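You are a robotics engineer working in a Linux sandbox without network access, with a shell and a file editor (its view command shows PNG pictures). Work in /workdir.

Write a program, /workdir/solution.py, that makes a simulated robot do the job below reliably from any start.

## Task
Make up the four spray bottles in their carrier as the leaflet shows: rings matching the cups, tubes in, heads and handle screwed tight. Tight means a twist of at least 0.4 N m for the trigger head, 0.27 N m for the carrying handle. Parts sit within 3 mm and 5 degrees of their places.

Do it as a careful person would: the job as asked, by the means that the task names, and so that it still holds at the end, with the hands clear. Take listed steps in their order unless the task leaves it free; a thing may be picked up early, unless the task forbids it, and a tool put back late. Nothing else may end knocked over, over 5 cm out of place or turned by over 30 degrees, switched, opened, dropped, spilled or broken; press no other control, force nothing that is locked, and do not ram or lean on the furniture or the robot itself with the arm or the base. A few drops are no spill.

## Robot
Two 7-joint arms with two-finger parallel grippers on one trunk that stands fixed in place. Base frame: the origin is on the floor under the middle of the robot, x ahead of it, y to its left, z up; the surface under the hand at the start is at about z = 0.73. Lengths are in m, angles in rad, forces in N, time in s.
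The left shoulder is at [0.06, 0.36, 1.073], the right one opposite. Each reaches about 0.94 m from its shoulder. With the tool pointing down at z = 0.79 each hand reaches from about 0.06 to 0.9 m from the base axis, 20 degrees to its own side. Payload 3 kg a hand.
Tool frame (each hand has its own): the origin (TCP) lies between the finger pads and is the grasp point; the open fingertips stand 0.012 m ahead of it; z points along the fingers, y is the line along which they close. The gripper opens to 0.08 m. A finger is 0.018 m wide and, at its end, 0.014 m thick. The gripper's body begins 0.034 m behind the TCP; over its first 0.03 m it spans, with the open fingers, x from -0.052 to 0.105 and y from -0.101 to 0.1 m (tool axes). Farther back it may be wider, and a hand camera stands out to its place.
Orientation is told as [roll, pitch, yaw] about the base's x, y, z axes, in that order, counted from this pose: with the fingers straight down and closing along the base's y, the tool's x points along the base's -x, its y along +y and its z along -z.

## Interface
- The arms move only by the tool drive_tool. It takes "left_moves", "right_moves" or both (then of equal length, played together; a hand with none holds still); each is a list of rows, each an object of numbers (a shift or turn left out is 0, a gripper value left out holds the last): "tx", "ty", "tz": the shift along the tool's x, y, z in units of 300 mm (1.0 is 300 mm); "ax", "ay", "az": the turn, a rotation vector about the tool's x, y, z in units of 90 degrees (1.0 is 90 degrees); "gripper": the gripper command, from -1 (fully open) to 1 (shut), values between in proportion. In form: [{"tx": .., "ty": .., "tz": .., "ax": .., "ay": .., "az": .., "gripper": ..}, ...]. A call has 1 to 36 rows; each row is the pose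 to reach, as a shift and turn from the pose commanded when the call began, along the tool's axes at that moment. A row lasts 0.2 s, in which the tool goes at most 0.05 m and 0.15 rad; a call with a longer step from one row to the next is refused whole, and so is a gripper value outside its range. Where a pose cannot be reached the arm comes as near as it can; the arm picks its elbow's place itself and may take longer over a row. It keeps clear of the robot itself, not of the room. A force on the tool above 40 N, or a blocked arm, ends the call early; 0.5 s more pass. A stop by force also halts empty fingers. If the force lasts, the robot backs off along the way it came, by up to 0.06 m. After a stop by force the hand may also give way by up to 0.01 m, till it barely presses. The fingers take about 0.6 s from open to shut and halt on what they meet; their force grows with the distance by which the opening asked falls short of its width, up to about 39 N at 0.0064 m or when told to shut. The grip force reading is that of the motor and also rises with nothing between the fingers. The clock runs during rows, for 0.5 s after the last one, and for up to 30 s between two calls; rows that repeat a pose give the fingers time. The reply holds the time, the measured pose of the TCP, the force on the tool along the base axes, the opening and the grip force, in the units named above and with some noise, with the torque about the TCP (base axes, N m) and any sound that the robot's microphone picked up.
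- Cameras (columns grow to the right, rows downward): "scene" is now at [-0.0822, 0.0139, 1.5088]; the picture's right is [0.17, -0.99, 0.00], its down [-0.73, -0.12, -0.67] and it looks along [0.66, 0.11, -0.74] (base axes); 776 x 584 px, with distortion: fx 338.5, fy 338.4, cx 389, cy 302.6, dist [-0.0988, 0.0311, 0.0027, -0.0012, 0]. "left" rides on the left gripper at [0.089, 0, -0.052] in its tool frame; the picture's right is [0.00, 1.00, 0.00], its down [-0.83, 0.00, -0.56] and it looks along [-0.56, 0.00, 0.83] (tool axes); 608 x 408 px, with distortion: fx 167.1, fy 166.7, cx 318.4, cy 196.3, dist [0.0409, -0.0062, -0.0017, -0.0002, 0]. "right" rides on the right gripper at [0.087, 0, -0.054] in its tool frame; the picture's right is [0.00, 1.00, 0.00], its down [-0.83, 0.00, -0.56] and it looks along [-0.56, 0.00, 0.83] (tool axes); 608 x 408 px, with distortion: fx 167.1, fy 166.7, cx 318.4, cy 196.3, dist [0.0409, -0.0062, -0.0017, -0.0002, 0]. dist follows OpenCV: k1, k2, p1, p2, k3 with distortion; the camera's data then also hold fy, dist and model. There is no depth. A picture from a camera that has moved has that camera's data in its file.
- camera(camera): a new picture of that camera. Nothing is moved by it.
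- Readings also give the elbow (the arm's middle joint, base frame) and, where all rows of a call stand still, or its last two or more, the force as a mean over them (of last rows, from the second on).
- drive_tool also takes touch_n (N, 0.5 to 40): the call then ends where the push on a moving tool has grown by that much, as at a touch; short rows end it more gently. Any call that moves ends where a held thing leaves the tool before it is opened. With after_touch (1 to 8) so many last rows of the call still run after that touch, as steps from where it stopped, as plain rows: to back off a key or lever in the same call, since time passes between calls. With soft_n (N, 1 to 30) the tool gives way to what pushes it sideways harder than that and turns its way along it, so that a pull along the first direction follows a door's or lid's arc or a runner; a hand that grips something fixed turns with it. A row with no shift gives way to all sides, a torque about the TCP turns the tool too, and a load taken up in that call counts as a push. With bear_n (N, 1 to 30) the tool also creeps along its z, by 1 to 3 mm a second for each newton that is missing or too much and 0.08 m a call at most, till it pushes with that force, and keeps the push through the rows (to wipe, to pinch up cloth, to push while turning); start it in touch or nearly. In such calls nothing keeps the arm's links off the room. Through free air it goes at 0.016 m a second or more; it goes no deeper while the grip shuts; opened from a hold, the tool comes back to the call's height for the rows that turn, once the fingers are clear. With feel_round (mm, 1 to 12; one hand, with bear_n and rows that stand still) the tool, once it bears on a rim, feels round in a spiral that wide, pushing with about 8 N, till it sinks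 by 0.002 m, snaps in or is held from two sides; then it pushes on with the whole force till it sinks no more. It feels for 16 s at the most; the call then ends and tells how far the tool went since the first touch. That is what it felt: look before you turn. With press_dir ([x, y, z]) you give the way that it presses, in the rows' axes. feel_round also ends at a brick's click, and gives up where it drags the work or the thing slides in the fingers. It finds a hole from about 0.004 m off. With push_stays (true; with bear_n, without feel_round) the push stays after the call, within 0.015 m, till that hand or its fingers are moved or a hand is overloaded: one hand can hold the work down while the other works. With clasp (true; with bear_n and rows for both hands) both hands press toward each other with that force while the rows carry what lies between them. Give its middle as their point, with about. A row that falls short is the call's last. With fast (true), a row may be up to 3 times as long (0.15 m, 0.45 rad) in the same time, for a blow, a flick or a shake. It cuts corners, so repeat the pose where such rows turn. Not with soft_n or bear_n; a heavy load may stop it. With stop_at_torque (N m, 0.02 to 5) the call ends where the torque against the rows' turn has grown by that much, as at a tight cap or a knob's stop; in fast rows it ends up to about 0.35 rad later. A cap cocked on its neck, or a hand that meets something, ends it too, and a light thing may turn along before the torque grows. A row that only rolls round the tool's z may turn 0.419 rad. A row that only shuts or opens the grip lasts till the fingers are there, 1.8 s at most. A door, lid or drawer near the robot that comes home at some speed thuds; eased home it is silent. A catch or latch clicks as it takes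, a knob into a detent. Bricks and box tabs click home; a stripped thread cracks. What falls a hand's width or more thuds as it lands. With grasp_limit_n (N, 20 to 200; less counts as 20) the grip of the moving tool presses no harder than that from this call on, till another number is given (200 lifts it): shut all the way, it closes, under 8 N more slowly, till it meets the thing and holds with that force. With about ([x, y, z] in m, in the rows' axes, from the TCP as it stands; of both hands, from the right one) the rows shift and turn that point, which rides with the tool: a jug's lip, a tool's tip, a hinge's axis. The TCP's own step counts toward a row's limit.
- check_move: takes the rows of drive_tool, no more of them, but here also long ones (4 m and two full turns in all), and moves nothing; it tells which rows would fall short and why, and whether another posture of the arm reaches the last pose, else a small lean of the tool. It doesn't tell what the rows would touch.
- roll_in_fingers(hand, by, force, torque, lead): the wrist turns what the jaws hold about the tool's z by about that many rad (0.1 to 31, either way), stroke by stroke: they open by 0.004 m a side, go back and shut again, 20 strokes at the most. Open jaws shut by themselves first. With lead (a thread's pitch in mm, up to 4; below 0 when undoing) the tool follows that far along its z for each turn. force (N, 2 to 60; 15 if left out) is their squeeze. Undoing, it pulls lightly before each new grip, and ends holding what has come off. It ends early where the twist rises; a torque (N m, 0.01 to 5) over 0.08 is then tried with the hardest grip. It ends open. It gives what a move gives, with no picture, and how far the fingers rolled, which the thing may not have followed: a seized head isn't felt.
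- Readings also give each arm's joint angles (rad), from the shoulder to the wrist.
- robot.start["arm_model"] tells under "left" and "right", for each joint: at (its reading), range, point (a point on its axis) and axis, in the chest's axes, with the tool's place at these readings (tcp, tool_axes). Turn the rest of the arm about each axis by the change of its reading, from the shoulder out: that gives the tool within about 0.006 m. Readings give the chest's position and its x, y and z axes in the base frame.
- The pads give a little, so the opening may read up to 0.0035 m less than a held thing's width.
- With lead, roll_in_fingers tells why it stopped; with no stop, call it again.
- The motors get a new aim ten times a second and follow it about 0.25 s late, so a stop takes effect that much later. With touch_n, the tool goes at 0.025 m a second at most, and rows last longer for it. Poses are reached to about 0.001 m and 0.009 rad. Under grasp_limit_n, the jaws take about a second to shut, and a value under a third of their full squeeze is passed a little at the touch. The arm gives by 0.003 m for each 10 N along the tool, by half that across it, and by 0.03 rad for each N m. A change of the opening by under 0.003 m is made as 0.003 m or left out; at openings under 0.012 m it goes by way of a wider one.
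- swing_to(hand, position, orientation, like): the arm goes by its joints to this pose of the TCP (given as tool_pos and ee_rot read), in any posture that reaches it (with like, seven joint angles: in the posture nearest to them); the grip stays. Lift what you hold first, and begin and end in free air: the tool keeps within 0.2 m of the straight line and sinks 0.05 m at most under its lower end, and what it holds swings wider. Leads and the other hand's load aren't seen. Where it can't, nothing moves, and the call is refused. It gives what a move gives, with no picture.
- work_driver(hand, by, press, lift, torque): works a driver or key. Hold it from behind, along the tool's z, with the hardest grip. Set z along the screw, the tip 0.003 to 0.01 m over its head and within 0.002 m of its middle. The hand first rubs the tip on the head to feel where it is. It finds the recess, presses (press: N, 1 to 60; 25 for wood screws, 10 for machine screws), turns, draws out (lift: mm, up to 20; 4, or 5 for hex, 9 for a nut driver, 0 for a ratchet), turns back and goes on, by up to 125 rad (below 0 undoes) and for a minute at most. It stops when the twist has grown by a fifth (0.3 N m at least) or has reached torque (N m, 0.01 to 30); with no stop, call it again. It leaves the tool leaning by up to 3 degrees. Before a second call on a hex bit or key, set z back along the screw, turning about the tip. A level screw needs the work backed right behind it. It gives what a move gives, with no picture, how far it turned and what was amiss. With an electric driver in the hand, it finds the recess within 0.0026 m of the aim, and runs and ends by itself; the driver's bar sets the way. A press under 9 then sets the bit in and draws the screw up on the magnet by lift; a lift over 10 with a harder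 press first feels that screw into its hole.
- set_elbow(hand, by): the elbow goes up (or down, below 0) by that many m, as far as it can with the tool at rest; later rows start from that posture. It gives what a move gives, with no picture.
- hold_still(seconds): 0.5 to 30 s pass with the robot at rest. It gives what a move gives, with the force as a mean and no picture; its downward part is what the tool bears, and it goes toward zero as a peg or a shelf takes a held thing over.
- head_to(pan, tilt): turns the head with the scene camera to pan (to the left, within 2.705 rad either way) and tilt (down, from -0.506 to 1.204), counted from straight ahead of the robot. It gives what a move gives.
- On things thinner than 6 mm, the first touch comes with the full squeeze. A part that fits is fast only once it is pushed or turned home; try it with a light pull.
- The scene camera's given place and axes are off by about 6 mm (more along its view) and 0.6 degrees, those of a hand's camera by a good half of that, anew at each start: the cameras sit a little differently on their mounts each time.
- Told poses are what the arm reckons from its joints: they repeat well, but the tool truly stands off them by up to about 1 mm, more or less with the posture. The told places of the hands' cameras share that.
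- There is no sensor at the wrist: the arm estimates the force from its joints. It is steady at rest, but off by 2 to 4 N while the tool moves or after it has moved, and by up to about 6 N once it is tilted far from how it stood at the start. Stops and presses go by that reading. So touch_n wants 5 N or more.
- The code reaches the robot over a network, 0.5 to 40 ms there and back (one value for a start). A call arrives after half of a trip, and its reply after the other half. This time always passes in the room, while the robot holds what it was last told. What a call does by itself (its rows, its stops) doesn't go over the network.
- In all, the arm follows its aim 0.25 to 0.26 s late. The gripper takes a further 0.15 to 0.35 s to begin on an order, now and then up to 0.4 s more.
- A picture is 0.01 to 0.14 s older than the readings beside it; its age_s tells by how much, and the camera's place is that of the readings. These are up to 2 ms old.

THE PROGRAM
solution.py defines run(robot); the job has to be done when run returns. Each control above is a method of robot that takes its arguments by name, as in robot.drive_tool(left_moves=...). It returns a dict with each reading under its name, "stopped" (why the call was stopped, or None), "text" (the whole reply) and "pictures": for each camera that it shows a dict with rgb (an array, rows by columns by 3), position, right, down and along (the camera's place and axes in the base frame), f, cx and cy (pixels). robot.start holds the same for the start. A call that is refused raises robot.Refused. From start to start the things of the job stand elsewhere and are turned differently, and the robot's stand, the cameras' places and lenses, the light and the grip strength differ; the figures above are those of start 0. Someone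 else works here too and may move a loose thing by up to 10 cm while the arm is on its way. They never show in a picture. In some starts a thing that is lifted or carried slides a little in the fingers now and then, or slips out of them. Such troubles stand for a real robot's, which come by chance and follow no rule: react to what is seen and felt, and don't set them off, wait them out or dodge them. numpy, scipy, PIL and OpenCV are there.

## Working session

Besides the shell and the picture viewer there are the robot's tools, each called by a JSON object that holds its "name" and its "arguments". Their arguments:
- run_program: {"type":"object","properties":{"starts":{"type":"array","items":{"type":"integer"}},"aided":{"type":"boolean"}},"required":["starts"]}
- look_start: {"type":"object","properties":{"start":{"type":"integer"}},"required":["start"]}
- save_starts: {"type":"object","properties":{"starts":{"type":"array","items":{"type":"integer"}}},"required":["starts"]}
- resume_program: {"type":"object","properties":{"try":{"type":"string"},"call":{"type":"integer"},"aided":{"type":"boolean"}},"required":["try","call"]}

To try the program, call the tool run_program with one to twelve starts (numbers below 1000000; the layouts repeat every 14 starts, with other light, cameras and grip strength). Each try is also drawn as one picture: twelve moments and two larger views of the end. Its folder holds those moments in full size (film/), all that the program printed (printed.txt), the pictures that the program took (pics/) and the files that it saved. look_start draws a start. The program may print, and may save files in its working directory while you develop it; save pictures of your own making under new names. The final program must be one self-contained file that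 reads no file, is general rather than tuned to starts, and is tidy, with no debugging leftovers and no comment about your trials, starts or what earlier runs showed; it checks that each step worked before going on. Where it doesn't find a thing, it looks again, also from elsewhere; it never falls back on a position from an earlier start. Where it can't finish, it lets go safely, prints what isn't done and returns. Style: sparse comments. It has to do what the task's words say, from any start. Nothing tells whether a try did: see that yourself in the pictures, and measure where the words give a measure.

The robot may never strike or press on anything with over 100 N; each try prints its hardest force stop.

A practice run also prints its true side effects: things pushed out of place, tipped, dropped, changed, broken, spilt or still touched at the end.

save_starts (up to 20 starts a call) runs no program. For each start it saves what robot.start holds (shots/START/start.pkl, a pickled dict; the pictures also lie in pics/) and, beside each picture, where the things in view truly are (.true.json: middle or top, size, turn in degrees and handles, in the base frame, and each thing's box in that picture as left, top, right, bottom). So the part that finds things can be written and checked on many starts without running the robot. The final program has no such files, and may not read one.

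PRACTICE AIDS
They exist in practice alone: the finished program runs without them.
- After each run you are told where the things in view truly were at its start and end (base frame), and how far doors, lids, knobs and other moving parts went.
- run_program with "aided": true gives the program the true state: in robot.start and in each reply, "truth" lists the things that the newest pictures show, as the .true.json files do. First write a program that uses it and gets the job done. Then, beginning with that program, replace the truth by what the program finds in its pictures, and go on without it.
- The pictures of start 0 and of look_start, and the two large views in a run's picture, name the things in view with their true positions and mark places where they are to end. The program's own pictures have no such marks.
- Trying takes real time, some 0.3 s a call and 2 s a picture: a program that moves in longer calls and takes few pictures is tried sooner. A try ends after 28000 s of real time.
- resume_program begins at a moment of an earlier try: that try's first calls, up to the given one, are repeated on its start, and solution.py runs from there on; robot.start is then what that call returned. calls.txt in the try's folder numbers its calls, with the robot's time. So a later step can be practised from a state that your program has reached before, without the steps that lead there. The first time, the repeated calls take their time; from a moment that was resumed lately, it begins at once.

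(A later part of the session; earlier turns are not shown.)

```bash
cd /workdir/dev; ls; wc -l p*.py; cat p1_geom.py p2_view.py
```

```text
a.png
b.png
base.py
cal.pkl
dv.py
e1.py
e2.py
fix1.npy
fix2.npy
head.npy
heads1.pkl
m1.png
mk.sh
mont.py
p1_geom.py
p2_view.py
p3_models.py
p4_arm.py
p5_world.py
p6_plan.py
rec.py
show.py
t1.py
t10.py
t11.py
t12.py
t2.py
t3.py
t4.py
t5.py
t6.py
t7.py
t8.py
t9.py
things.txt
u1.py
u2.py
u3.py
u4.py
u5.py
v1.py
v2.py
v3.py
v4.py
vis.py
w0.py
w1.py
w2.py
w3.py
w4.py
w5.py
worlds.pkl
  182 p1_geom.py
  194 p2_view.py
  147 p3_models.py
  161 p4_arm.py
  261 p5_world.py
  312 p6_plan.py
 1257 total
from copy import copy
from functools import cached_property, lru_cache
from itertools import permutations

import cv2
import numpy as np
from scipy.spatial import ConvexHull, cKDTree
from scipy.spatial.transform import Rotation

DEG = np.pi / 180
X, Y, Z = np.eye(3)
DOWN = np.diag([-1.0, 1.0, -1.0])


def vec(*a):
    return np.array(a, float)


def norm(v):
    return float(np.linalg.norm(v))


def unit(v):
    v = np.asarray(v, float)
    return v / (np.linalg.norm(v, axis=-1, keepdims=True) + 1e-12)


def flat(v):
    return vec(v[0], v[1], 0)


def level(p, z):
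    return vec(p[0], p[1], z)


def wrap(a):
    return (a + np.pi) % (2 * np.pi) - np.pi


def rot(v):
    return cv2.Rodrigues(np.asarray(v, float))[0]


def rotvec(R):
    return Rotation.from_matrix(R).as_rotvec()


def angle(a, b):
    return float(np.arccos(np.clip(unit(a) @ unit(b), -1, 1)))


def heading(a):
    return vec(np.cos(a), np.sin(a), 0)


def bearing(v):
    return float(np.arctan2(v[1], v[0]))


def align(a, b):
    """The shortest turn that takes direction a to direction b."""
    return rot(unit(np.cross(a, b)) * angle(a, b))


def axes(z, y):
    """Axes with the given z, and y as near to the given one as may be."""
    z = unit(z)
    x = unit(np.cross(y, z))
    return np.c_[x, np.cross(z, x), z]


class Pose:
    def __init__(self, p=(0, 0, 0), R=np.eye(3)):
        self.p, self.R = np.array(p, float), np.array(R, float)

    def __mul__(self, other):
        return Pose(self.p + self.R @ other.p, self.R @ other.R)

    def __call__(self, points):
        return np.asarray(points) @ self.R.T + self.p

    def inv(self):
        return Pose(-self.R.T @ self.p, self.R.T)

    def shifted(self, d):
        return Pose(self.p + d, self.R)

    def turned(self, w, about=None):
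        about = self.p if about is None else about
        return Pose(about + rot(w) @ (self.p - about), rot(w) @ self.R)

    def toward(self, other, share):
        return Pose(self.p + share * (other.p - self.p), rot(share * rotvec(other.R @ self.R.T)) @ self.R)

    @property
    def z(self):
        return self.R[:, 2]


def circle(r, z, n=32):
    a = np.arange(n) * 2 * np.pi / n
    return np.c_[r * np.cos(a), r * np.sin(a), np.full(n, z)]


def box(x, y, z):
    return np.array([[a, b, c] for a in x for b in y for c in z], float)


class Solid:
    """A convex piece of a part; bore is (radius, low z, high z) of a hole along z."""

    def __init__(self, verts, colour=None, bore=None):
        self.verts, self.colour, self.bore = np.asarray(verts, float), colour, bore
        hull = ConvexHull(self.verts)
        self.faces = hull.equations
        self.planes = self.faces[np.unique(self.faces.round(5), axis=0, return_index=True)[1]]
        self.edges = np.array([(i, j, *np.delete(tri, k)) for i, tri in enumerate(hull.simplices)
                               for k, j in enumerate(hull.neighbors[i]) if i < j])
        self.middle, self.low, self.high = self.verts.mean(0), self.verts.min(0), self.verts.max(0)
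        self.radius = np.linalg.norm(self.verts - self.middle, axis=1).max()
        self.triangles = self.verts[hull.simplices]

    def spread(self, step):
        """Points spread over the surface."""
        found = [self.verts]
        for a, b, c in self.triangles:
            n = int(1.5 * max(norm(b - a), norm(c - a), norm(c - b)) / step) + 1
            i, j = (k[:, None] / n for k in np.triu_indices(n + 1))
            found.append(a + i * (b - a) + (1 - j) * (c - a))
        found = np.vstack(found)
        return found[np.unique(np.round(found / step), axis=0, return_index=True)[1]]

    @cached_property
    def skin(self):
        return self.spread(np.clip(self.radius / 12, 0.003, 0.008))

    def through_bore(self, eye, points):
        r, lo, hi = self.bore
        d = points - eye
        return np.all([np.hypot(*(eye + d * ((z - eye[2]) / (d[:, 2:] + 1e-12)))[:, :2].T) < r for z in (lo, hi)], 0)

    def entry(self, eye, points):
        """Where the rays from eye enter the solid (1 is at the point), inf where they miss."""
        a = self.planes[:, :3] @ eye + self.planes[:, 3]
        b = (points - eye) @ self.planes[:, :3].T
        t = -a / np.where(abs(b) < 1e-12, 1e-12, b)
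        first, last = np.where(b < 0, t, 0).max(1), np.where(b >= 0, t, np.inf).min(1)
        hit = first < last
        if self.bore:
            hit &= ~self.through_bore(eye, points)
        return np.where(hit, first, np.inf)

    def outline(self, eye, step):
        """Points of the outline seen from eye, with their tangents and outward directions."""
        front = self.faces[:, :3] @ eye + self.faces[:, 3] > 0
        e = self.edges[front[self.edges[:, 0]] != front[self.edges[:, 1]]]
        a, d = self.verts[e[:, 2]], self.verts[e[:, 3]] - self.verts[e[:, 2]]
        ends = np.r_[0, np.cumsum(np.linalg.norm(np.cross(d, unit(a - eye)), axis=1))]
        s = np.arange(step / 2, ends[-1], step)
        i = np.searchsorted(ends, s) - 1
        P, T = a[i] + d[i] * ((s - ends[i]) / np.diff(ends)[i])[:, None], unit(d[i])
        N = unit(np.cross(T, P - eye))
        N *= np.sign(np.sum(N * (P - self.middle), 1))[:, None]
        if self.bore:
            r, lo, hi = self.bore
            n = max(8, int(2 * np.pi * r / step))
            Q, inward = np.r_[circle(r, lo, n), circle(r, hi, n)], -np.tile(circle(1, 0, n), (2, 1))
            seen = self.through_bore(eye, Q + 3e-4 * inward)
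            P, T, N = np.r_[P, Q[seen]], np.r_[T, np.cross(inward[seen], Z)], np.r_[N, inward[seen]]
        return P, T, N

    def distance(self, points):
        """A lower bound of the distance from outside; negative within."""
        return (points @ self.planes[:, :3].T + self.planes[:, 3]).max(1)


def lathe(profile, colour=None, bore=None, n=32):
    return Solid(np.vstack([circle(r, z, n) for r, z in profile]), colour, bore)


def tube(r, lo, hi, colour=None, inner=None, n=32):
    return lathe([(r, lo), (r, hi)], colour, inner and (inner, lo, hi), n)


def ramp(v, lo, hi):
    return np.clip((v - lo) / (hi - lo), 0, 1)


def sample(image, uv):
    pts = uv.reshape(-1, 2).astype(np.float32)
    n = len(pts)
    pts = np.r_[pts, np.zeros((-n % 512 + 512, 2), np.float32)].reshape(-1, 512, 2)
    out = cv2.remap(image, pts, None, cv2.INTER_CUBIC, borderMode=cv2.BORDER_REPLICATE)
    return out.reshape((-1,) + image.shape[2:])[:n].reshape(uv.shape[:-1] + image.shape[2:])


class View:
    """A picture with its camera. mount is the camera's shift and turn from where it is told to be."""

    def __init__(self, pic, mount=np.zeros(6), blockers=(), cast=np.ones(3)):
        self.rgb = pic['rgb'].astype(np.float32) / np.float32(cast)
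        self.told = Pose(pic['position'], Rotation.from_matrix(np.c_[pic['right'], pic['down'], pic['along']]).as_matrix())
        self.f, self.centre = vec(pic['f'], pic.get('fy', pic['f'])), vec(pic['cx'], pic['cy'])
        self.dist = np.array(pic.get('dist', np.zeros(5)), float)
        self.mount, self.blockers, self.maps = mount, blockers, {}
        self.tint, self.ground = np.float32(0.47), None
        self.size = vec(self.rgb.shape[1], self.rgb.shape[0])

    @property
    def pose(self):
        return self.told * Pose(self.mount[:3], rot(self.mount[3:]))

    def project(self, points):
        q = self.pose.inv()(points)
        x, y = np.moveaxis(q[..., :2] / np.maximum(q[..., 2:], 1e-3), -1, 0)
        r2 = np.minimum(x * x + y * y, 6)
        k1, k2, p1, p2, k3 = self.dist
        g = 1 + r2 * (k1 + r2 * (k2 + r2 * k3))
        return np.stack([x * g + 2 * p1 * x * y + p2 * (r2 + 2 * x * x),
                         y * g + p1 * (r2 + 2 * y * y) + 2 * p2 * x * y], -1) * self.f + self.centre

    def rays(self, uv):
        K = np.array([[self.f[0], 0, self.centre[0]], [0, self.f[1], self.centre[1]], [0, 0, 1]])
        q = cv2.undistortPointsIter(np.reshape(uv, (-1, 1, 2)).astype(float), K, self.dist, None, None, (3, 20, 1e-6))[:, 0]
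        return (np.c_[q, np.ones(len(q))] @ self.pose.R.T).reshape(np.shape(uv)[:-1] + (3,))

    def shows(self, points, margin=3):
        """Which points lie in the picture with nothing of the hand in front."""
        uv = self.project(points)
        ok = np.all((uv > margin) & (uv < self.size - 1 - margin), 1) & ((points - self.pose.p) @ self.pose.z > 0.01)
        return ok & ~hidden(self.pose.p, points, self.blockers)

    def share(self, colour):
        """For each pixel, from 0 to 1, how well it fits the colour."""
        if 'a' not in self.maps:
            r, g, b = np.moveaxis(np.log(cv2.GaussianBlur(self.rgb, (0, 0), 0.6) + 4), -1, 0)
            self.maps.update(a=r - g, b=b - g, light=g)
        if colour not in self.maps:
            a, b, light = self.maps['a'], self.maps['b'], self.maps['light']
            grey = lambda: ramp(a - 0.5 * b, 0.17, 0.07) * ramp(a, -0.3, -0.15) * ramp(abs(b), 0.35, 0.2)
            rule = {'red': lambda: ramp(a + 0.5 * b, 0.25, 0.55),
                    'yellow': lambda: ramp(-b - 1.2 * a, 0.3, 0.65) * ramp(a, -0.15, 0.0) * ramp(a, 0.55, 0.42),
                    'green': lambda: ramp(-a, 0.15, 0.45) * ramp(-b, 0.05, 0.25),
                    'blue': lambda: ramp(b, 0.15, 0.4),
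                    'white': lambda: grey() * ramp(light, 4.3, 4.9),
                    'dark': lambda: grey() * ramp(light, 4.7, 4.4),
                    'black': lambda: ramp(light, 4.1, 3.6) * ramp(np.hypot(a, b), 0.45, 0.3),
                    'clear': lambda: ramp(self.warmth(a - b), 0.88, 0.62) * ramp(b, 0.3, 0.15)}
            self.maps[colour] = rule[colour]().astype(np.float32)
        return self.maps[colour]

    def warmth(self, tint):
        """Red over blue, as a share of what the bare board or desk has thereabouts."""
        ratio = cv2.GaussianBlur(tint, (0, 0), 0.8) / self.tint
        small = cv2.resize(np.minimum(ratio, 1.05) * self.ground, None, fx=0.25, fy=0.25, interpolation=cv2.INTER_AREA)
        bare = cv2.morphologyEx(cv2.medianBlur(small, 3), cv2.MORPH_CLOSE, cv2.getStructuringElement(cv2.MORPH_ELLIPSE, (15, 15)))
        return ratio / cv2.resize(bare, ratio.shape[::-1]).clip(0.75, 1.05)

    def directions(self):
        """The ray of every pixel."""
        size = tuple(self.size.astype(int))
        u, v = ((np.arange(n // 4) + 0.5) * n / (n // 4) - 0.5 for n in size)
        return cv2.resize(self.rays(np.stack(np.meshgrid(u, v), -1)).astype(np.float32), size)

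    def paint(self, mask, pose, solid, grow=0):
        points = pose(solid.verts)
        if solid.radius > 0.05:
            a, b = points[solid.edges[:, 2]], points[solid.edges[:, 3]]
            points = np.vstack([a + t * (b - a) for t in np.linspace(0, 1, 9)])
        points = points[(points - self.pose.p) @ self.pose.z > 0.02]
        if len(points) > 2:
            hull = cv2.convexHull(self.project(points).round().astype(np.int32))
            cv2.fillConvexPoly(mask, hull, 1)
            cv2.polylines(mask, [hull], True, 1, 1 + 2 * grow)


def hidden(eye, points, things):
    out = np.zeros(len(points), bool)
    for pose, solids in things:
        back = pose.inv()
        e, q = back(eye), back(points)
        rays = unit(q - e)
        for s in solids:
            near = np.linalg.norm(np.cross(rays, s.middle - e), axis=1) < s.radius
            if near.any():
                out[near] |= s.entry(e, q[near]) < 0.99
    return out


def contour(view, pose, solids, others=(), spacing=2.0):
    """The visible outline of a part: points in its frame, their pixels, outward normals there, and colours."""
    eye = pose.inv()(view.pose.p)
    found = []
    for s in solids:
        if s.colour is None:
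            continue
        pixel = norm(s.middle - eye) / view.f[0]
        P, T, N = s.outline(eye, spacing * pixel)
        beside = P + N * pixel
        ok = np.ones(len(P), bool)
        for o in solids:
            if o is not s:
                ok &= o.entry(eye, beside) > (1e9 if o.colour == s.colour else 1.0)
        found.append((P[ok], T[ok], N[ok], np.full(ok.sum(), s.colour)))
    P, T, N, colours = (np.concatenate(a) for a in zip(*found))
    ok = view.shows(pose(P)) & ~hidden(view.pose.p, pose(P), others)
    if 'clear' in colours:
        ok &= (colours != 'clear') | (sample(np.float32(view.ground), view.project(pose(P))) > 0.5)
    P, T, N, colours = P[ok], T[ok], N[ok], colours[ok]
    uv = view.project(pose(P))
    t = unit(view.project(pose(P + 1e-4 * T)) - uv)
    n = np.c_[t[:, 1], -t[:, 0]]
    n *= np.sign(np.sum(n * (view.project(pose(P + 1e-4 * N)) - uv), 1))[:, None]
    return P, uv, n, colours


def find_edges(view, uv, n, colours, reach):
    """For each outline point the offset along its normal to where its colour ends, and whether it does."""
    if not len(uv):
        return np.zeros(0), np.zeros(0, bool)
    s = np.arange(-reach - 2.5, reach + 2.51, 0.5)
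    line = uv[:, None] + s[:, None] * n[:, None]
    side = 0.7 * np.c_[-n[:, 1], n[:, 0]][:, None]
    rgb = (sample(view.rgb, line + side) + sample(view.rgb, line - side)) / 2
    slope = np.zeros(line.shape[:2])
    slope[:, 1:-1] = np.linalg.norm(rgb[:, 2:] - rgb[:, :-2], axis=2)
    score = np.zeros(line.shape[:2])
    for colour in set(colours):
        rows = colours == colour
        if colour == 'any':
            score[rows, 5:-5] = ramp(slope[rows, 5:-5], 0, 15) + slope[rows, 5:-5] / 200
        else:
            m = sample(view.share(colour), line[rows])
            score[rows, 4:-4] = (m[:, :-8] + m[:, 2:-6] + m[:, 3:-5] - m[:, 5:-3] - m[:, 6:-2] - m[:, 8:]) / 3
    rows = np.arange(len(uv))
    i = np.argmax(score * (1 - 0.4 * (s / (reach + 1)) ** 2), 1)
    ok = score[rows, i] > 0.3
    near = np.clip(i[:, None] + np.arange(-2, 3), 2, len(s) - 3)
    i = near[rows, np.argmax(slope[rows[:, None], near], 1)]
    a, b, c = slope[rows, i - 1], slope[rows, i], slope[rows, i + 1]
    offset = s[i] + 0.5 * np.clip((a - c) / (2 * np.minimum(a - 2 * b + c, -1e-3)), -1, 1)
    return offset, ok & (abs(offset) <= reach + 0.5)


def fit(x, sigma, sights, reaches=(8, 5, 3, 2, 1.5), mean=None):
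    """Fits parameters, with a prior, so that outlines meet edges; blur may swell all outlines alike.

    sights(x) lists (view, pose, solids, others). Returns the parameters, the share of the outline
    that lies on an edge, and the parameters' spread."""
    mean = np.r_[x if mean is None else mean, 0.0]
    x, sigma = np.r_[x, 0.0], np.r_[sigma, 0.3]
    agreement, spread = 0.0, sigma
    for reach in reaches:
        marks, total = [], 0
        for view, pose, solids, others in sights(x[:-1]):
            P, uv, n, colours = contour(view, pose, solids, others)
            offset, ok = find_edges(view, uv, n, colours, reach)
            marks.append((P[ok], n[ok], (uv + offset[:, None] * n)[ok]))
            total += len(P)

        def misses(y):
            return y[-1] + np.concatenate([np.sum((s[0].project(s[1](P)) - edge) * n, 1) for s, (P, n, edge) in zip(sights(y[:-1]), marks)])

        r = misses(x)
        if len(r) < 6:
            return x[:-1], 0.0, sigma[:-1]
        J = np.stack([(misses(x + 1e-3 * sigma * e) - r) / 1e-3 for e in np.eye(len(x))], 1)
        step = np.zeros(len(x))
        for scale in np.geomspace(reach, max(0.4, reach / 4), 5):
            w = 1 / (1 + ((r + J @ step) / scale) ** 2) / (8 * max(0.4, reach / 4) ** 2)
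            H = J.T @ (J * w[:, None]) + np.eye(len(x))
            step = -np.linalg.solve(H, J.T @ (w * r) + (x - mean) / sigma)
        x = x + step * sigma
        agreement = np.sum(abs(misses(x)) < 0.9) / total
        spread = sigma * np.sqrt(np.diag(np.linalg.inv(H)))
    return x[:-1], float(agreement), spread[:-1]
```

```bash
cd /workdir/dev; cat p3_models.py p4_arm.py
```

```text
def prism(outline, half, colour=None):
    """An outline in x and z, given in mm, drawn out along y."""
    return Solid([[x / 1000, y, z / 1000] for x, z in outline for y in (-half, half)], colour)


def rod(r, lo, hi, z, colour=None):
    """A cylinder along x."""
    return Solid(np.vstack([circle(r, x, 16) for x in (lo, hi)])[:, ::-1] + [0, 0, z], colour)


def block(x, y, z, colour=None):
    return Solid(box(x, y, z), colour)


def placed(solid, pose):
    return Solid(pose(solid.verts), solid.colour)


@lru_cache(None)
def ball(r):
    return [lathe([(r * np.cos(a), r * np.sin(a)) for a in np.linspace(-1.3, 1.3, 5)], n=10)]


# The gripper, in its tool frame.
PALM = [Solid(np.vstack([box((-.018, .018), (-.101, .101), [-.034]), box((-.032, .032), (-.035, .035), [-.1]),
                         box((-.023, .023), (-.103, .103), (-.09, -.126))])),
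        block((-.052, -.02), (-.016, .016), (-.08, -.045)),
        prism([(74, -65), (100, -49), (114, -69), (89, -84)], .015),
        prism([(25, -90), (85, -68), (85, -78), (25, -101)], .005)]
WRIST = [tube(.046, -.295, -.1, n=16), block((-.03, .03), (-.09, 0), (-.16, -.11))]
LENS = Pose([.088, 0, -.053], axes([-.56, 0, .83], [-.83, 0, -.56]))
WIDEST = .08


@lru_cache(None)
def fingers(gap, grow=0.0):
    out = []
    for side in (1, -1):
        def slab(half, y0, y1, z):
            return box((-half - grow, half + grow), side * (gap / 2 + vec(y0 - grow, y1 + grow)), z)
        out += [Solid(slab(.009, 0, .014, (-.007, .012 + grow))),
                Solid(np.r_[slab(.009, .007, .016, [-.005]), slab(.0105, .007, .027, [-.034])])]
    return out


def pads(gap):
    return [block((-.0085, .0085), side * (gap / 2 + vec(0, .0085)), (-.0067, .0088), 'black') for side in (1, -1)]


class Kind:
    """A sort of part, with its origin at its foot and z along its axis, and the turns in which it can rest."""

    def __init__(self, name, solids, turns):
        self.name, self.solids, self.skin = name, solids, np.vstack([s.skin for s in solids])
        self.middle = (self.skin.min(0) + self.skin.max(0)) / 2
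        self.rests = [Pose(-level(R @ self.middle, (self.skin @ R[2]).min()), R) for R in turns]


def all_round(R, count, span=2 * np.pi):
    return [rot(Z * span * i / count) @ R for i in range(count)]


UPRIGHT = np.eye(3)
COLOURS = ('blue', 'green', 'red', 'yellow')
RINGS = {colour: Kind(colour + ' ring', [tube(.021, 0, .013, colour, .0132)], [UPRIGHT]) for colour in COLOURS}
BOTTLE = Kind('bottle', [lathe([(.0245, 0), (.0268, .004), (.0268, .095), (.012, .119)], 'clear'),
                         tube(.0177, .1203, .1223, 'white', .0115), tube(.0115, .1223, .151, 'clear')],
              [UPRIGHT] + all_round(rot(Y * 90 * DEG), 30))
TUBE = Kind('dip tube', [tube(.0025, 0, .128, 'white', n=12), lathe([(.0025, .126), (.008, .138)], 'white', n=16),
                         tube(.0115, .138, .141, 'white'), tube(.0056, .141, .154, 'white', n=16)],
            [UPRIGHT] + all_round(rot(Y * 86 * DEG), 72))
HEAD = Kind('trigger head',
            [tube(.0163, 0, .0147, 'green'), tube(.0131, .0147, .033, 'white'),
             prism([(-12, 30.7), (14, 30), (36.2, 39.5), (35.1, 59.7), (10, 59.5), (-14.8, 53), (-23.3, 46)], .0087, 'white'),
             rod(.007, .034, .051, .0519, 'green'),
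             prism([(24.4, 38.1), (33.7, 41.6), (51.5, 3.5), (54.2, 5.2)], .005, 'green')],
            all_round(rot(X * 99 * DEG), 24) + all_round(rot(-X * 99 * DEG), 24) + all_round(UPRIGHT, 12))
HANDLE = Kind('handle', [tube(.0088, 0, .018, 'dark', n=16), tube(.008, .018, .205, 'dark', n=16),
                         rod(.011, -.044, .044, .213, 'black')],
              all_round(UPRIGHT, 12, np.pi) + all_round(rot(X * 90 * DEG), 60))

# The work place, with the origin on the board under the carrier's middle.
BOARD_Z, BOARD_THICKNESS = .741, .011
CUP_PLACES = [vec(.0525 * x, .0525 * y, .006) for x, y in ((1, 1), (1, -1), (-1, 1), (-1, -1))]
CUP_HEIGHT = .0405
CUP = {colour: [tube(.032, 0, CUP_HEIGHT, colour, .0287)] for colour in COLOURS}
DESK = ((-.245, .55), (-.6, .6))
BOARD = ((-.22, .12), (-.43, .43))
BOARD_TOP = [block(*BOARD, (-.001, 0), 'any')]
STUD = [tube(.014, 0, .031, n=12), tube(.004, .031, .045, n=12)]
HOMES = [(HANDLE, vec(.05, .385, 0))] + [(TUBE, vec(.09, -.1975 - .055 * i, 0)) for i in range(4)]
TRAY = [block((-.101, .101), (-.101, .101), (0, .009))]
RACK = [block((.076, .104), (-.39, -.17), (0, .0605)), placed(tube(.014, 0, .035, n=12), Pose(HOMES[0][1]))]
FIXTURE = TRAY + RACK + STUD
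FIXTURE += [placed(tube(.011, 0, .008, n=12), Pose([x, y, 0])) for x in (-.11, -.01) for y in (-.22, -.355)]
LEAFLET = [block((0, .002), (-.21, .21), (0, .302), 'any')]
LEAFLET_FOOT = [block((0, .15), (-.21, .21), (0, .003))]


class Grip:
    """A way to hold a part, across its axis at a height, leaning from straight down toward or away from the camera."""

    def __init__(self, height, lean, width, opening, cost=0.0, turn=0, shallow=0.0, spins=1, pose=None, stand_off=.06):
        self.pose = (pose or Pose(Z * height, rot(Z * turn * DEG))) * Pose(R=rot(Y * lean * DEG) @ DOWN) * Pose(-Z * shallow)
        self.width, self.opening, self.cost, self.lean, self.stand_off = width, opening, cost, lean, stand_off
        self.variants = [Pose(R=R) * self.pose for R in all_round(UPRIGHT, spins)]


def tip_depth(lean):
    return .012 * np.cos(lean * DEG) + .009 * abs(np.sin(lean * DEG))


def both_ways(*leans):
    return sorted({sign * lean for lean in leans for sign in (1, -1)})


BAR = Pose([0, 0, .213])
FLATS = [Grip(.048, lean, .0177, .036, turn=turn) for lean in both_ways(0, 12, 24, 34) for turn in (0, 180)]
BAR_GRIPS = [Grip(.212, lean, .021, .046, turn=turn) for lean in both_ways(0, 12, 25) for turn in (0, 180)]
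BAR_GRIPS += [Grip(0, 0, .021, .046, .2, shallow=.002 * (abs(roll) > 40), pose=BAR * Pose(R=rot(X * roll * DEG) @ rot(Z * turn * DEG)))
              for roll in both_ways(12, 25, 38, 70, 90) for turn in (0, 180)]
STEADYING = [Grip(height, lean, .053, .074, cost, shallow=.005, spins=72, stand_off=stand_off) for stand_off, cost in ((.05, 0), (.02, .3))
             for height, lean in ((.085, -68), (.085, 80), (.07, 80), (.075, 90))]
GRIPS = {BOTTLE: [Grip(.139, lean, .0235, .048, spins=24) for lean in both_ways(0, 15, 30, 45, 60, 75, 90)]
         + [Grip(height, lean, .053, .078, 1.0, shallow=.006, spins=48) for lean in both_ways(63, 74, 90, 106) for height in (.022, .05, .08)],
         TUBE: [Grip(.1425 + tip_depth(lean), lean, .01, .03, spins=24) for lean in both_ways(0, 12, 24, 36)]
         + [Grip(.151, lean, .01, .03, 1.0, shallow=.003, spins=24) for lean in both_ways(70, 88)],
         HEAD: [Grip(.0105, lean, .0306, .041, cost, turn + roll, shallow) for lean in both_ways(55, 70, 85, 100) for turn in (90, -90)
                for shallow, roll, cost in ((.001, 0, 0), (.005, 0, .25), (.005, 10, .6), (.005, -10, .6), (.0075, 0, 1.0))] + FLATS,
         HANDLE: BAR_GRIPS}
for ring in RINGS.values():
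    GRIPS[ring] = [Grip(.0018 + tip_depth(lean), lean, .0405, .06, spins=24) for lean in both_ways(0, 15, 30, 42)]



def across_head(x, z, slope, width, opening):
    """Grips on a lying head that do for shifting it, though not for fitting it."""
    return [Grip(0, lean, width, opening, cost, shallow=shallow,
                 pose=Pose([x, 0, z], rot(X * side * roll * DEG) @ axes(side * Y, flip * rot(-Y * slope * DEG) @ X)))
            for lean in both_ways(0, 18, 36) for side in (1, -1) for flip in (1, -1) for roll in (0, -9)
            for shallow, cost in ((.005, .5), (.009, 1.2))]


MAKESHIFT = {HEAD: across_head(.001, .0295, 90, .059, .076) + across_head(.0455, .0165, 35, .005, .015)
             + across_head(.049, .0519, 90, .013, .023)}


def skew(a):
    return np.cross(np.eye(3), a)


class Chain:
    """One arm's kinematics, for many postures at once."""

    def __init__(self, model, chest):
        self.zero, self.range = np.array(model['at']), np.array(model['range'])
        self.points, self.axes = chest(model['point']), unit(np.array(model['axis']) @ chest.R.T)
        self.tool = chest * Pose(model['tcp'], Rotation.from_matrix(np.transpose(model['tool_axes'])).as_matrix())
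        self.shoulder = self.points[0]

    def forward(self, q):
        """The tool's place and axes, and the joints' places and axes."""
        p, R = np.zeros((len(q), 3)), np.tile(np.eye(3), (len(q), 1, 1))
        points, axes_ = [], []
        for c, a, t in zip(self.points, self.axes, (q - self.zero).T[..., None, None]):
            points.append(p + R @ c)
            axes_.append(R @ a)
            K = skew(a)
            R = R @ (np.eye(3) + np.sin(t) * K + (1 - np.cos(t)) * (K @ K))
            p = points[-1] - R @ c
        return p + R @ self.tool.p, R @ self.tool.R, np.stack(points, 1), np.stack(axes_, 1)

    def solve(self, poses, q, steps=12):
        """Postures near q with the elbow up, and whether they reach the poses."""
        p, R = np.array([t.p for t in poses]), np.array([t.R for t in poses])
        q = np.array(np.broadcast_to(q, (len(p), 7)))
        lo, hi = self.range[:, 0] + .06, self.range[:, 1] - .06
        lo[3], lo[6], hi[6] = .8, -np.inf, np.inf
        weight = vec(1, 1, .25, 1, 1, 1, 1)
        for i in range(steps + 1):
            tp, tR, points, ax = self.forward(q)
            e = np.c_[p - tp, .3 * Rotation.from_matrix(R @ tR.transpose(0, 2, 1)).as_rotvec()]
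            if i == steps:
                return q, np.linalg.norm(e, axis=1) < .001
            J = np.concatenate([np.cross(ax, tp[:, None] - points), .3 * ax], 2)
            pull = -.5 * q * (weight < 1) * (i < steps - 3)
            e, J = e - np.einsum('nj,njk->nk', pull, J), J * weight[:, None]
            dq = pull + weight * (J @ np.linalg.solve(J.transpose(0, 2, 1) @ J + 1e-4 * np.eye(6), e[..., None]))[..., 0]
            q = np.clip(q + dq / np.maximum(1, abs(dq).max(1, keepdims=True) / .5), lo, hi)

    def strain(self, q):
        """How awkward the postures are; inf beyond the joints' range."""
        room = np.minimum(q - self.range[:, 0], self.range[:, 1] - q)
        cost = 2 * np.maximum(0, .4 - room).sum(-1) + .15 * abs(q[..., 4]) + .05 * abs(q[..., 6] + .6)
        cost = cost + 1.5 * np.maximum(0, 1.2 - q[..., 3]) + 2 * np.maximum(0, .5 - abs(q[..., 5]))
        return np.where(room.min(-1) < .05, np.inf, cost)

    def postures(self, poses):
        """The easiest posture for each pose, and its strain."""
        n = len(poses)
        q = np.tile(vec(0, .3, 0, 1.9, 0, 1.1, 0), (3, n, 1))
        q[..., 0] = [bearing(t.p - .2 * t.z - self.shoulder) * self.axes[0, 2] for t in poses]
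        q[..., 4] = vec(0, 1.7, -1.7)[:, None]
        q = q.reshape(-1, 7)
        R = self.forward(q)[1].transpose(0, 2, 1) @ np.array([t.R for t in poses * 3])
        q[:, 6] = np.arctan2(R[:, 1, 0] - R[:, 0, 1], R[:, 0, 0] + R[:, 1, 1]) * np.sign(self.axes[6] @ self.tool.z)
        q, ok = self.solve(poses * 3, q, 16)
        middle = self.range[6].mean()
        q[:, 6] = middle + wrap(q[:, 6] - middle)
        cost = np.where(ok, self.strain(q), np.inf).reshape(3, n)
        return q.reshape(3, n, 7)[cost.argmin(0), range(n)], cost.min(0)

    def balls(self, q):
        """Middles and radii of balls that cover the forearm."""
        _, _, points, ax = self.forward(q[None])
        elbow, wrist, bracket = points[0, 3], points[0, 5], -np.sign(self.shoulder[1]) * ax[0, 5]
        along = wrist + vec(0, .2, .4, .6, .8, 1)[:, None] * (elbow - wrist)
        middles = np.vstack([along, along[:3] + vec(.075, .075, .05)[:, None] * bracket, (wrist + points[0, 6]) / 2])
        return middles, vec(.058, .05, .055, .06, .065, .08, .05, .05, .05, .055)


def eased(path, pace=1.0):
    """Rows along a chain of poses, starting and ending gently."""
    cost = [max(norm(b.p - a.p) / .046, norm(rotvec(b.R @ a.R.T)) / .138) + 1e-6 for a, b in zip(path, path[1:])]
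    ends = np.r_[0, np.cumsum(np.divide(cost, pace))]
    steps = np.r_[.6, np.ones(max(0, int(np.ceil(ends[-1] - 1.2)))), .45, .15] if ends[-1] > .3 else np.ones(1)
    marks = np.interp(np.cumsum(steps) / steps.sum() * ends[-1], ends, np.arange(len(path)))
    return [path[i].toward(path[i + 1], m - i) for m in marks for i in [min(int(m), len(path) - 2)]]


def as_rows(start, poses):
    rows, last = [], np.zeros(3)
    for pose in poses:
        step = start.inv() * pose
        w = rotvec(step.R)
        last = min((w, w - 2 * np.pi * unit(w)), key=lambda v: norm(v - last))
        rows.append(dict(zip(('tx', 'ty', 'tz', 'ax', 'ay', 'az'), map(float, np.r_[step.p / .3, last / (np.pi / 2)]))))
    return rows


class Link:
    """The robot with its newest readings."""

    def __init__(self, robot):
        self.robot, self.reading = robot, robot.start

    def call(self, control, **arguments):
        self.reading = getattr(self.robot, control)(**arguments)
        return self.reading['stopped']

    def picture(self, camera):
        return self.robot.camera(camera=camera)['pictures'][camera]


class Hand:
    def __init__(self, link, side):
        start = link.robot.start
        self.link, self.side, self.sign = link, side, 1 if side == 'left' else -1
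        self.chain = Chain(start['arm_model'][side], Pose(start['chest position'], np.transpose(start['chest axes'])))
        self.mount, self.cast, self.load, self.hold = np.zeros(6), np.ones(3), None, None

    def read(self, name):
        return np.array(self.link.reading[f'{self.side}_{name}'], float)

    @property
    def pose(self):
        return Pose(self.read('tool_pos'), Rotation.from_euler('xyz', self.read('ee_rot')).as_matrix() @ DOWN)

    @property
    def joints(self):
        return self.read('joint angles')

    @property
    def gap(self):
        return float(self.read('finger_gap'))

    def off(self, goal):
        return max(norm(goal.p - self.pose.p), .1 * norm(rotvec(goal.R @ self.pose.R.T)))

    def drive(self, poses, gap=None, **options):
        """Plays one pose a row; gives why it stopped, if it did."""
        for i in range(0, len(poses), 36):
            rows = as_rows(self.pose if i == 0 else poses[i - 1], poses[i:i + 36])
            if gap is not None:
                rows = [dict(row, gripper=float(np.clip(1 - 2 * gap / WIDEST, -1, 1))) for row in rows]
            stopped = self.link.call('drive_tool', **{self.side + '_moves': rows}, **options)
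            if stopped or (i + 36 < len(poses) and self.off(poses[i + 35]) > .02):
                return stopped or 'fell short'

    def line(self, goal, within=.0015, pace=1.0, **options):
        """Goes straight to the pose, and corrects what is left."""
        for _ in range(3):
            stopped = self.drive(eased([self.pose, goal], pace), **options)
            if stopped or self.off(goal) < within:
                return stopped

    def grip(self, gap):
        self.drive([self.pose], gap)
        return self.gap

    def reaches(self, poses):
        return 'short' not in self.link.robot.check_move(**{self.side + '_moves': as_rows(self.pose, poses)})['text']

    def look(self):
        shade = [block((-.03, .024), (-.11, .11), (-.13, -.032))] + fingers(round(self.gap, 3), .001)
        return View(self.link.picture(self.side), self.mount, [(self.pose, shade)], self.cast)
```

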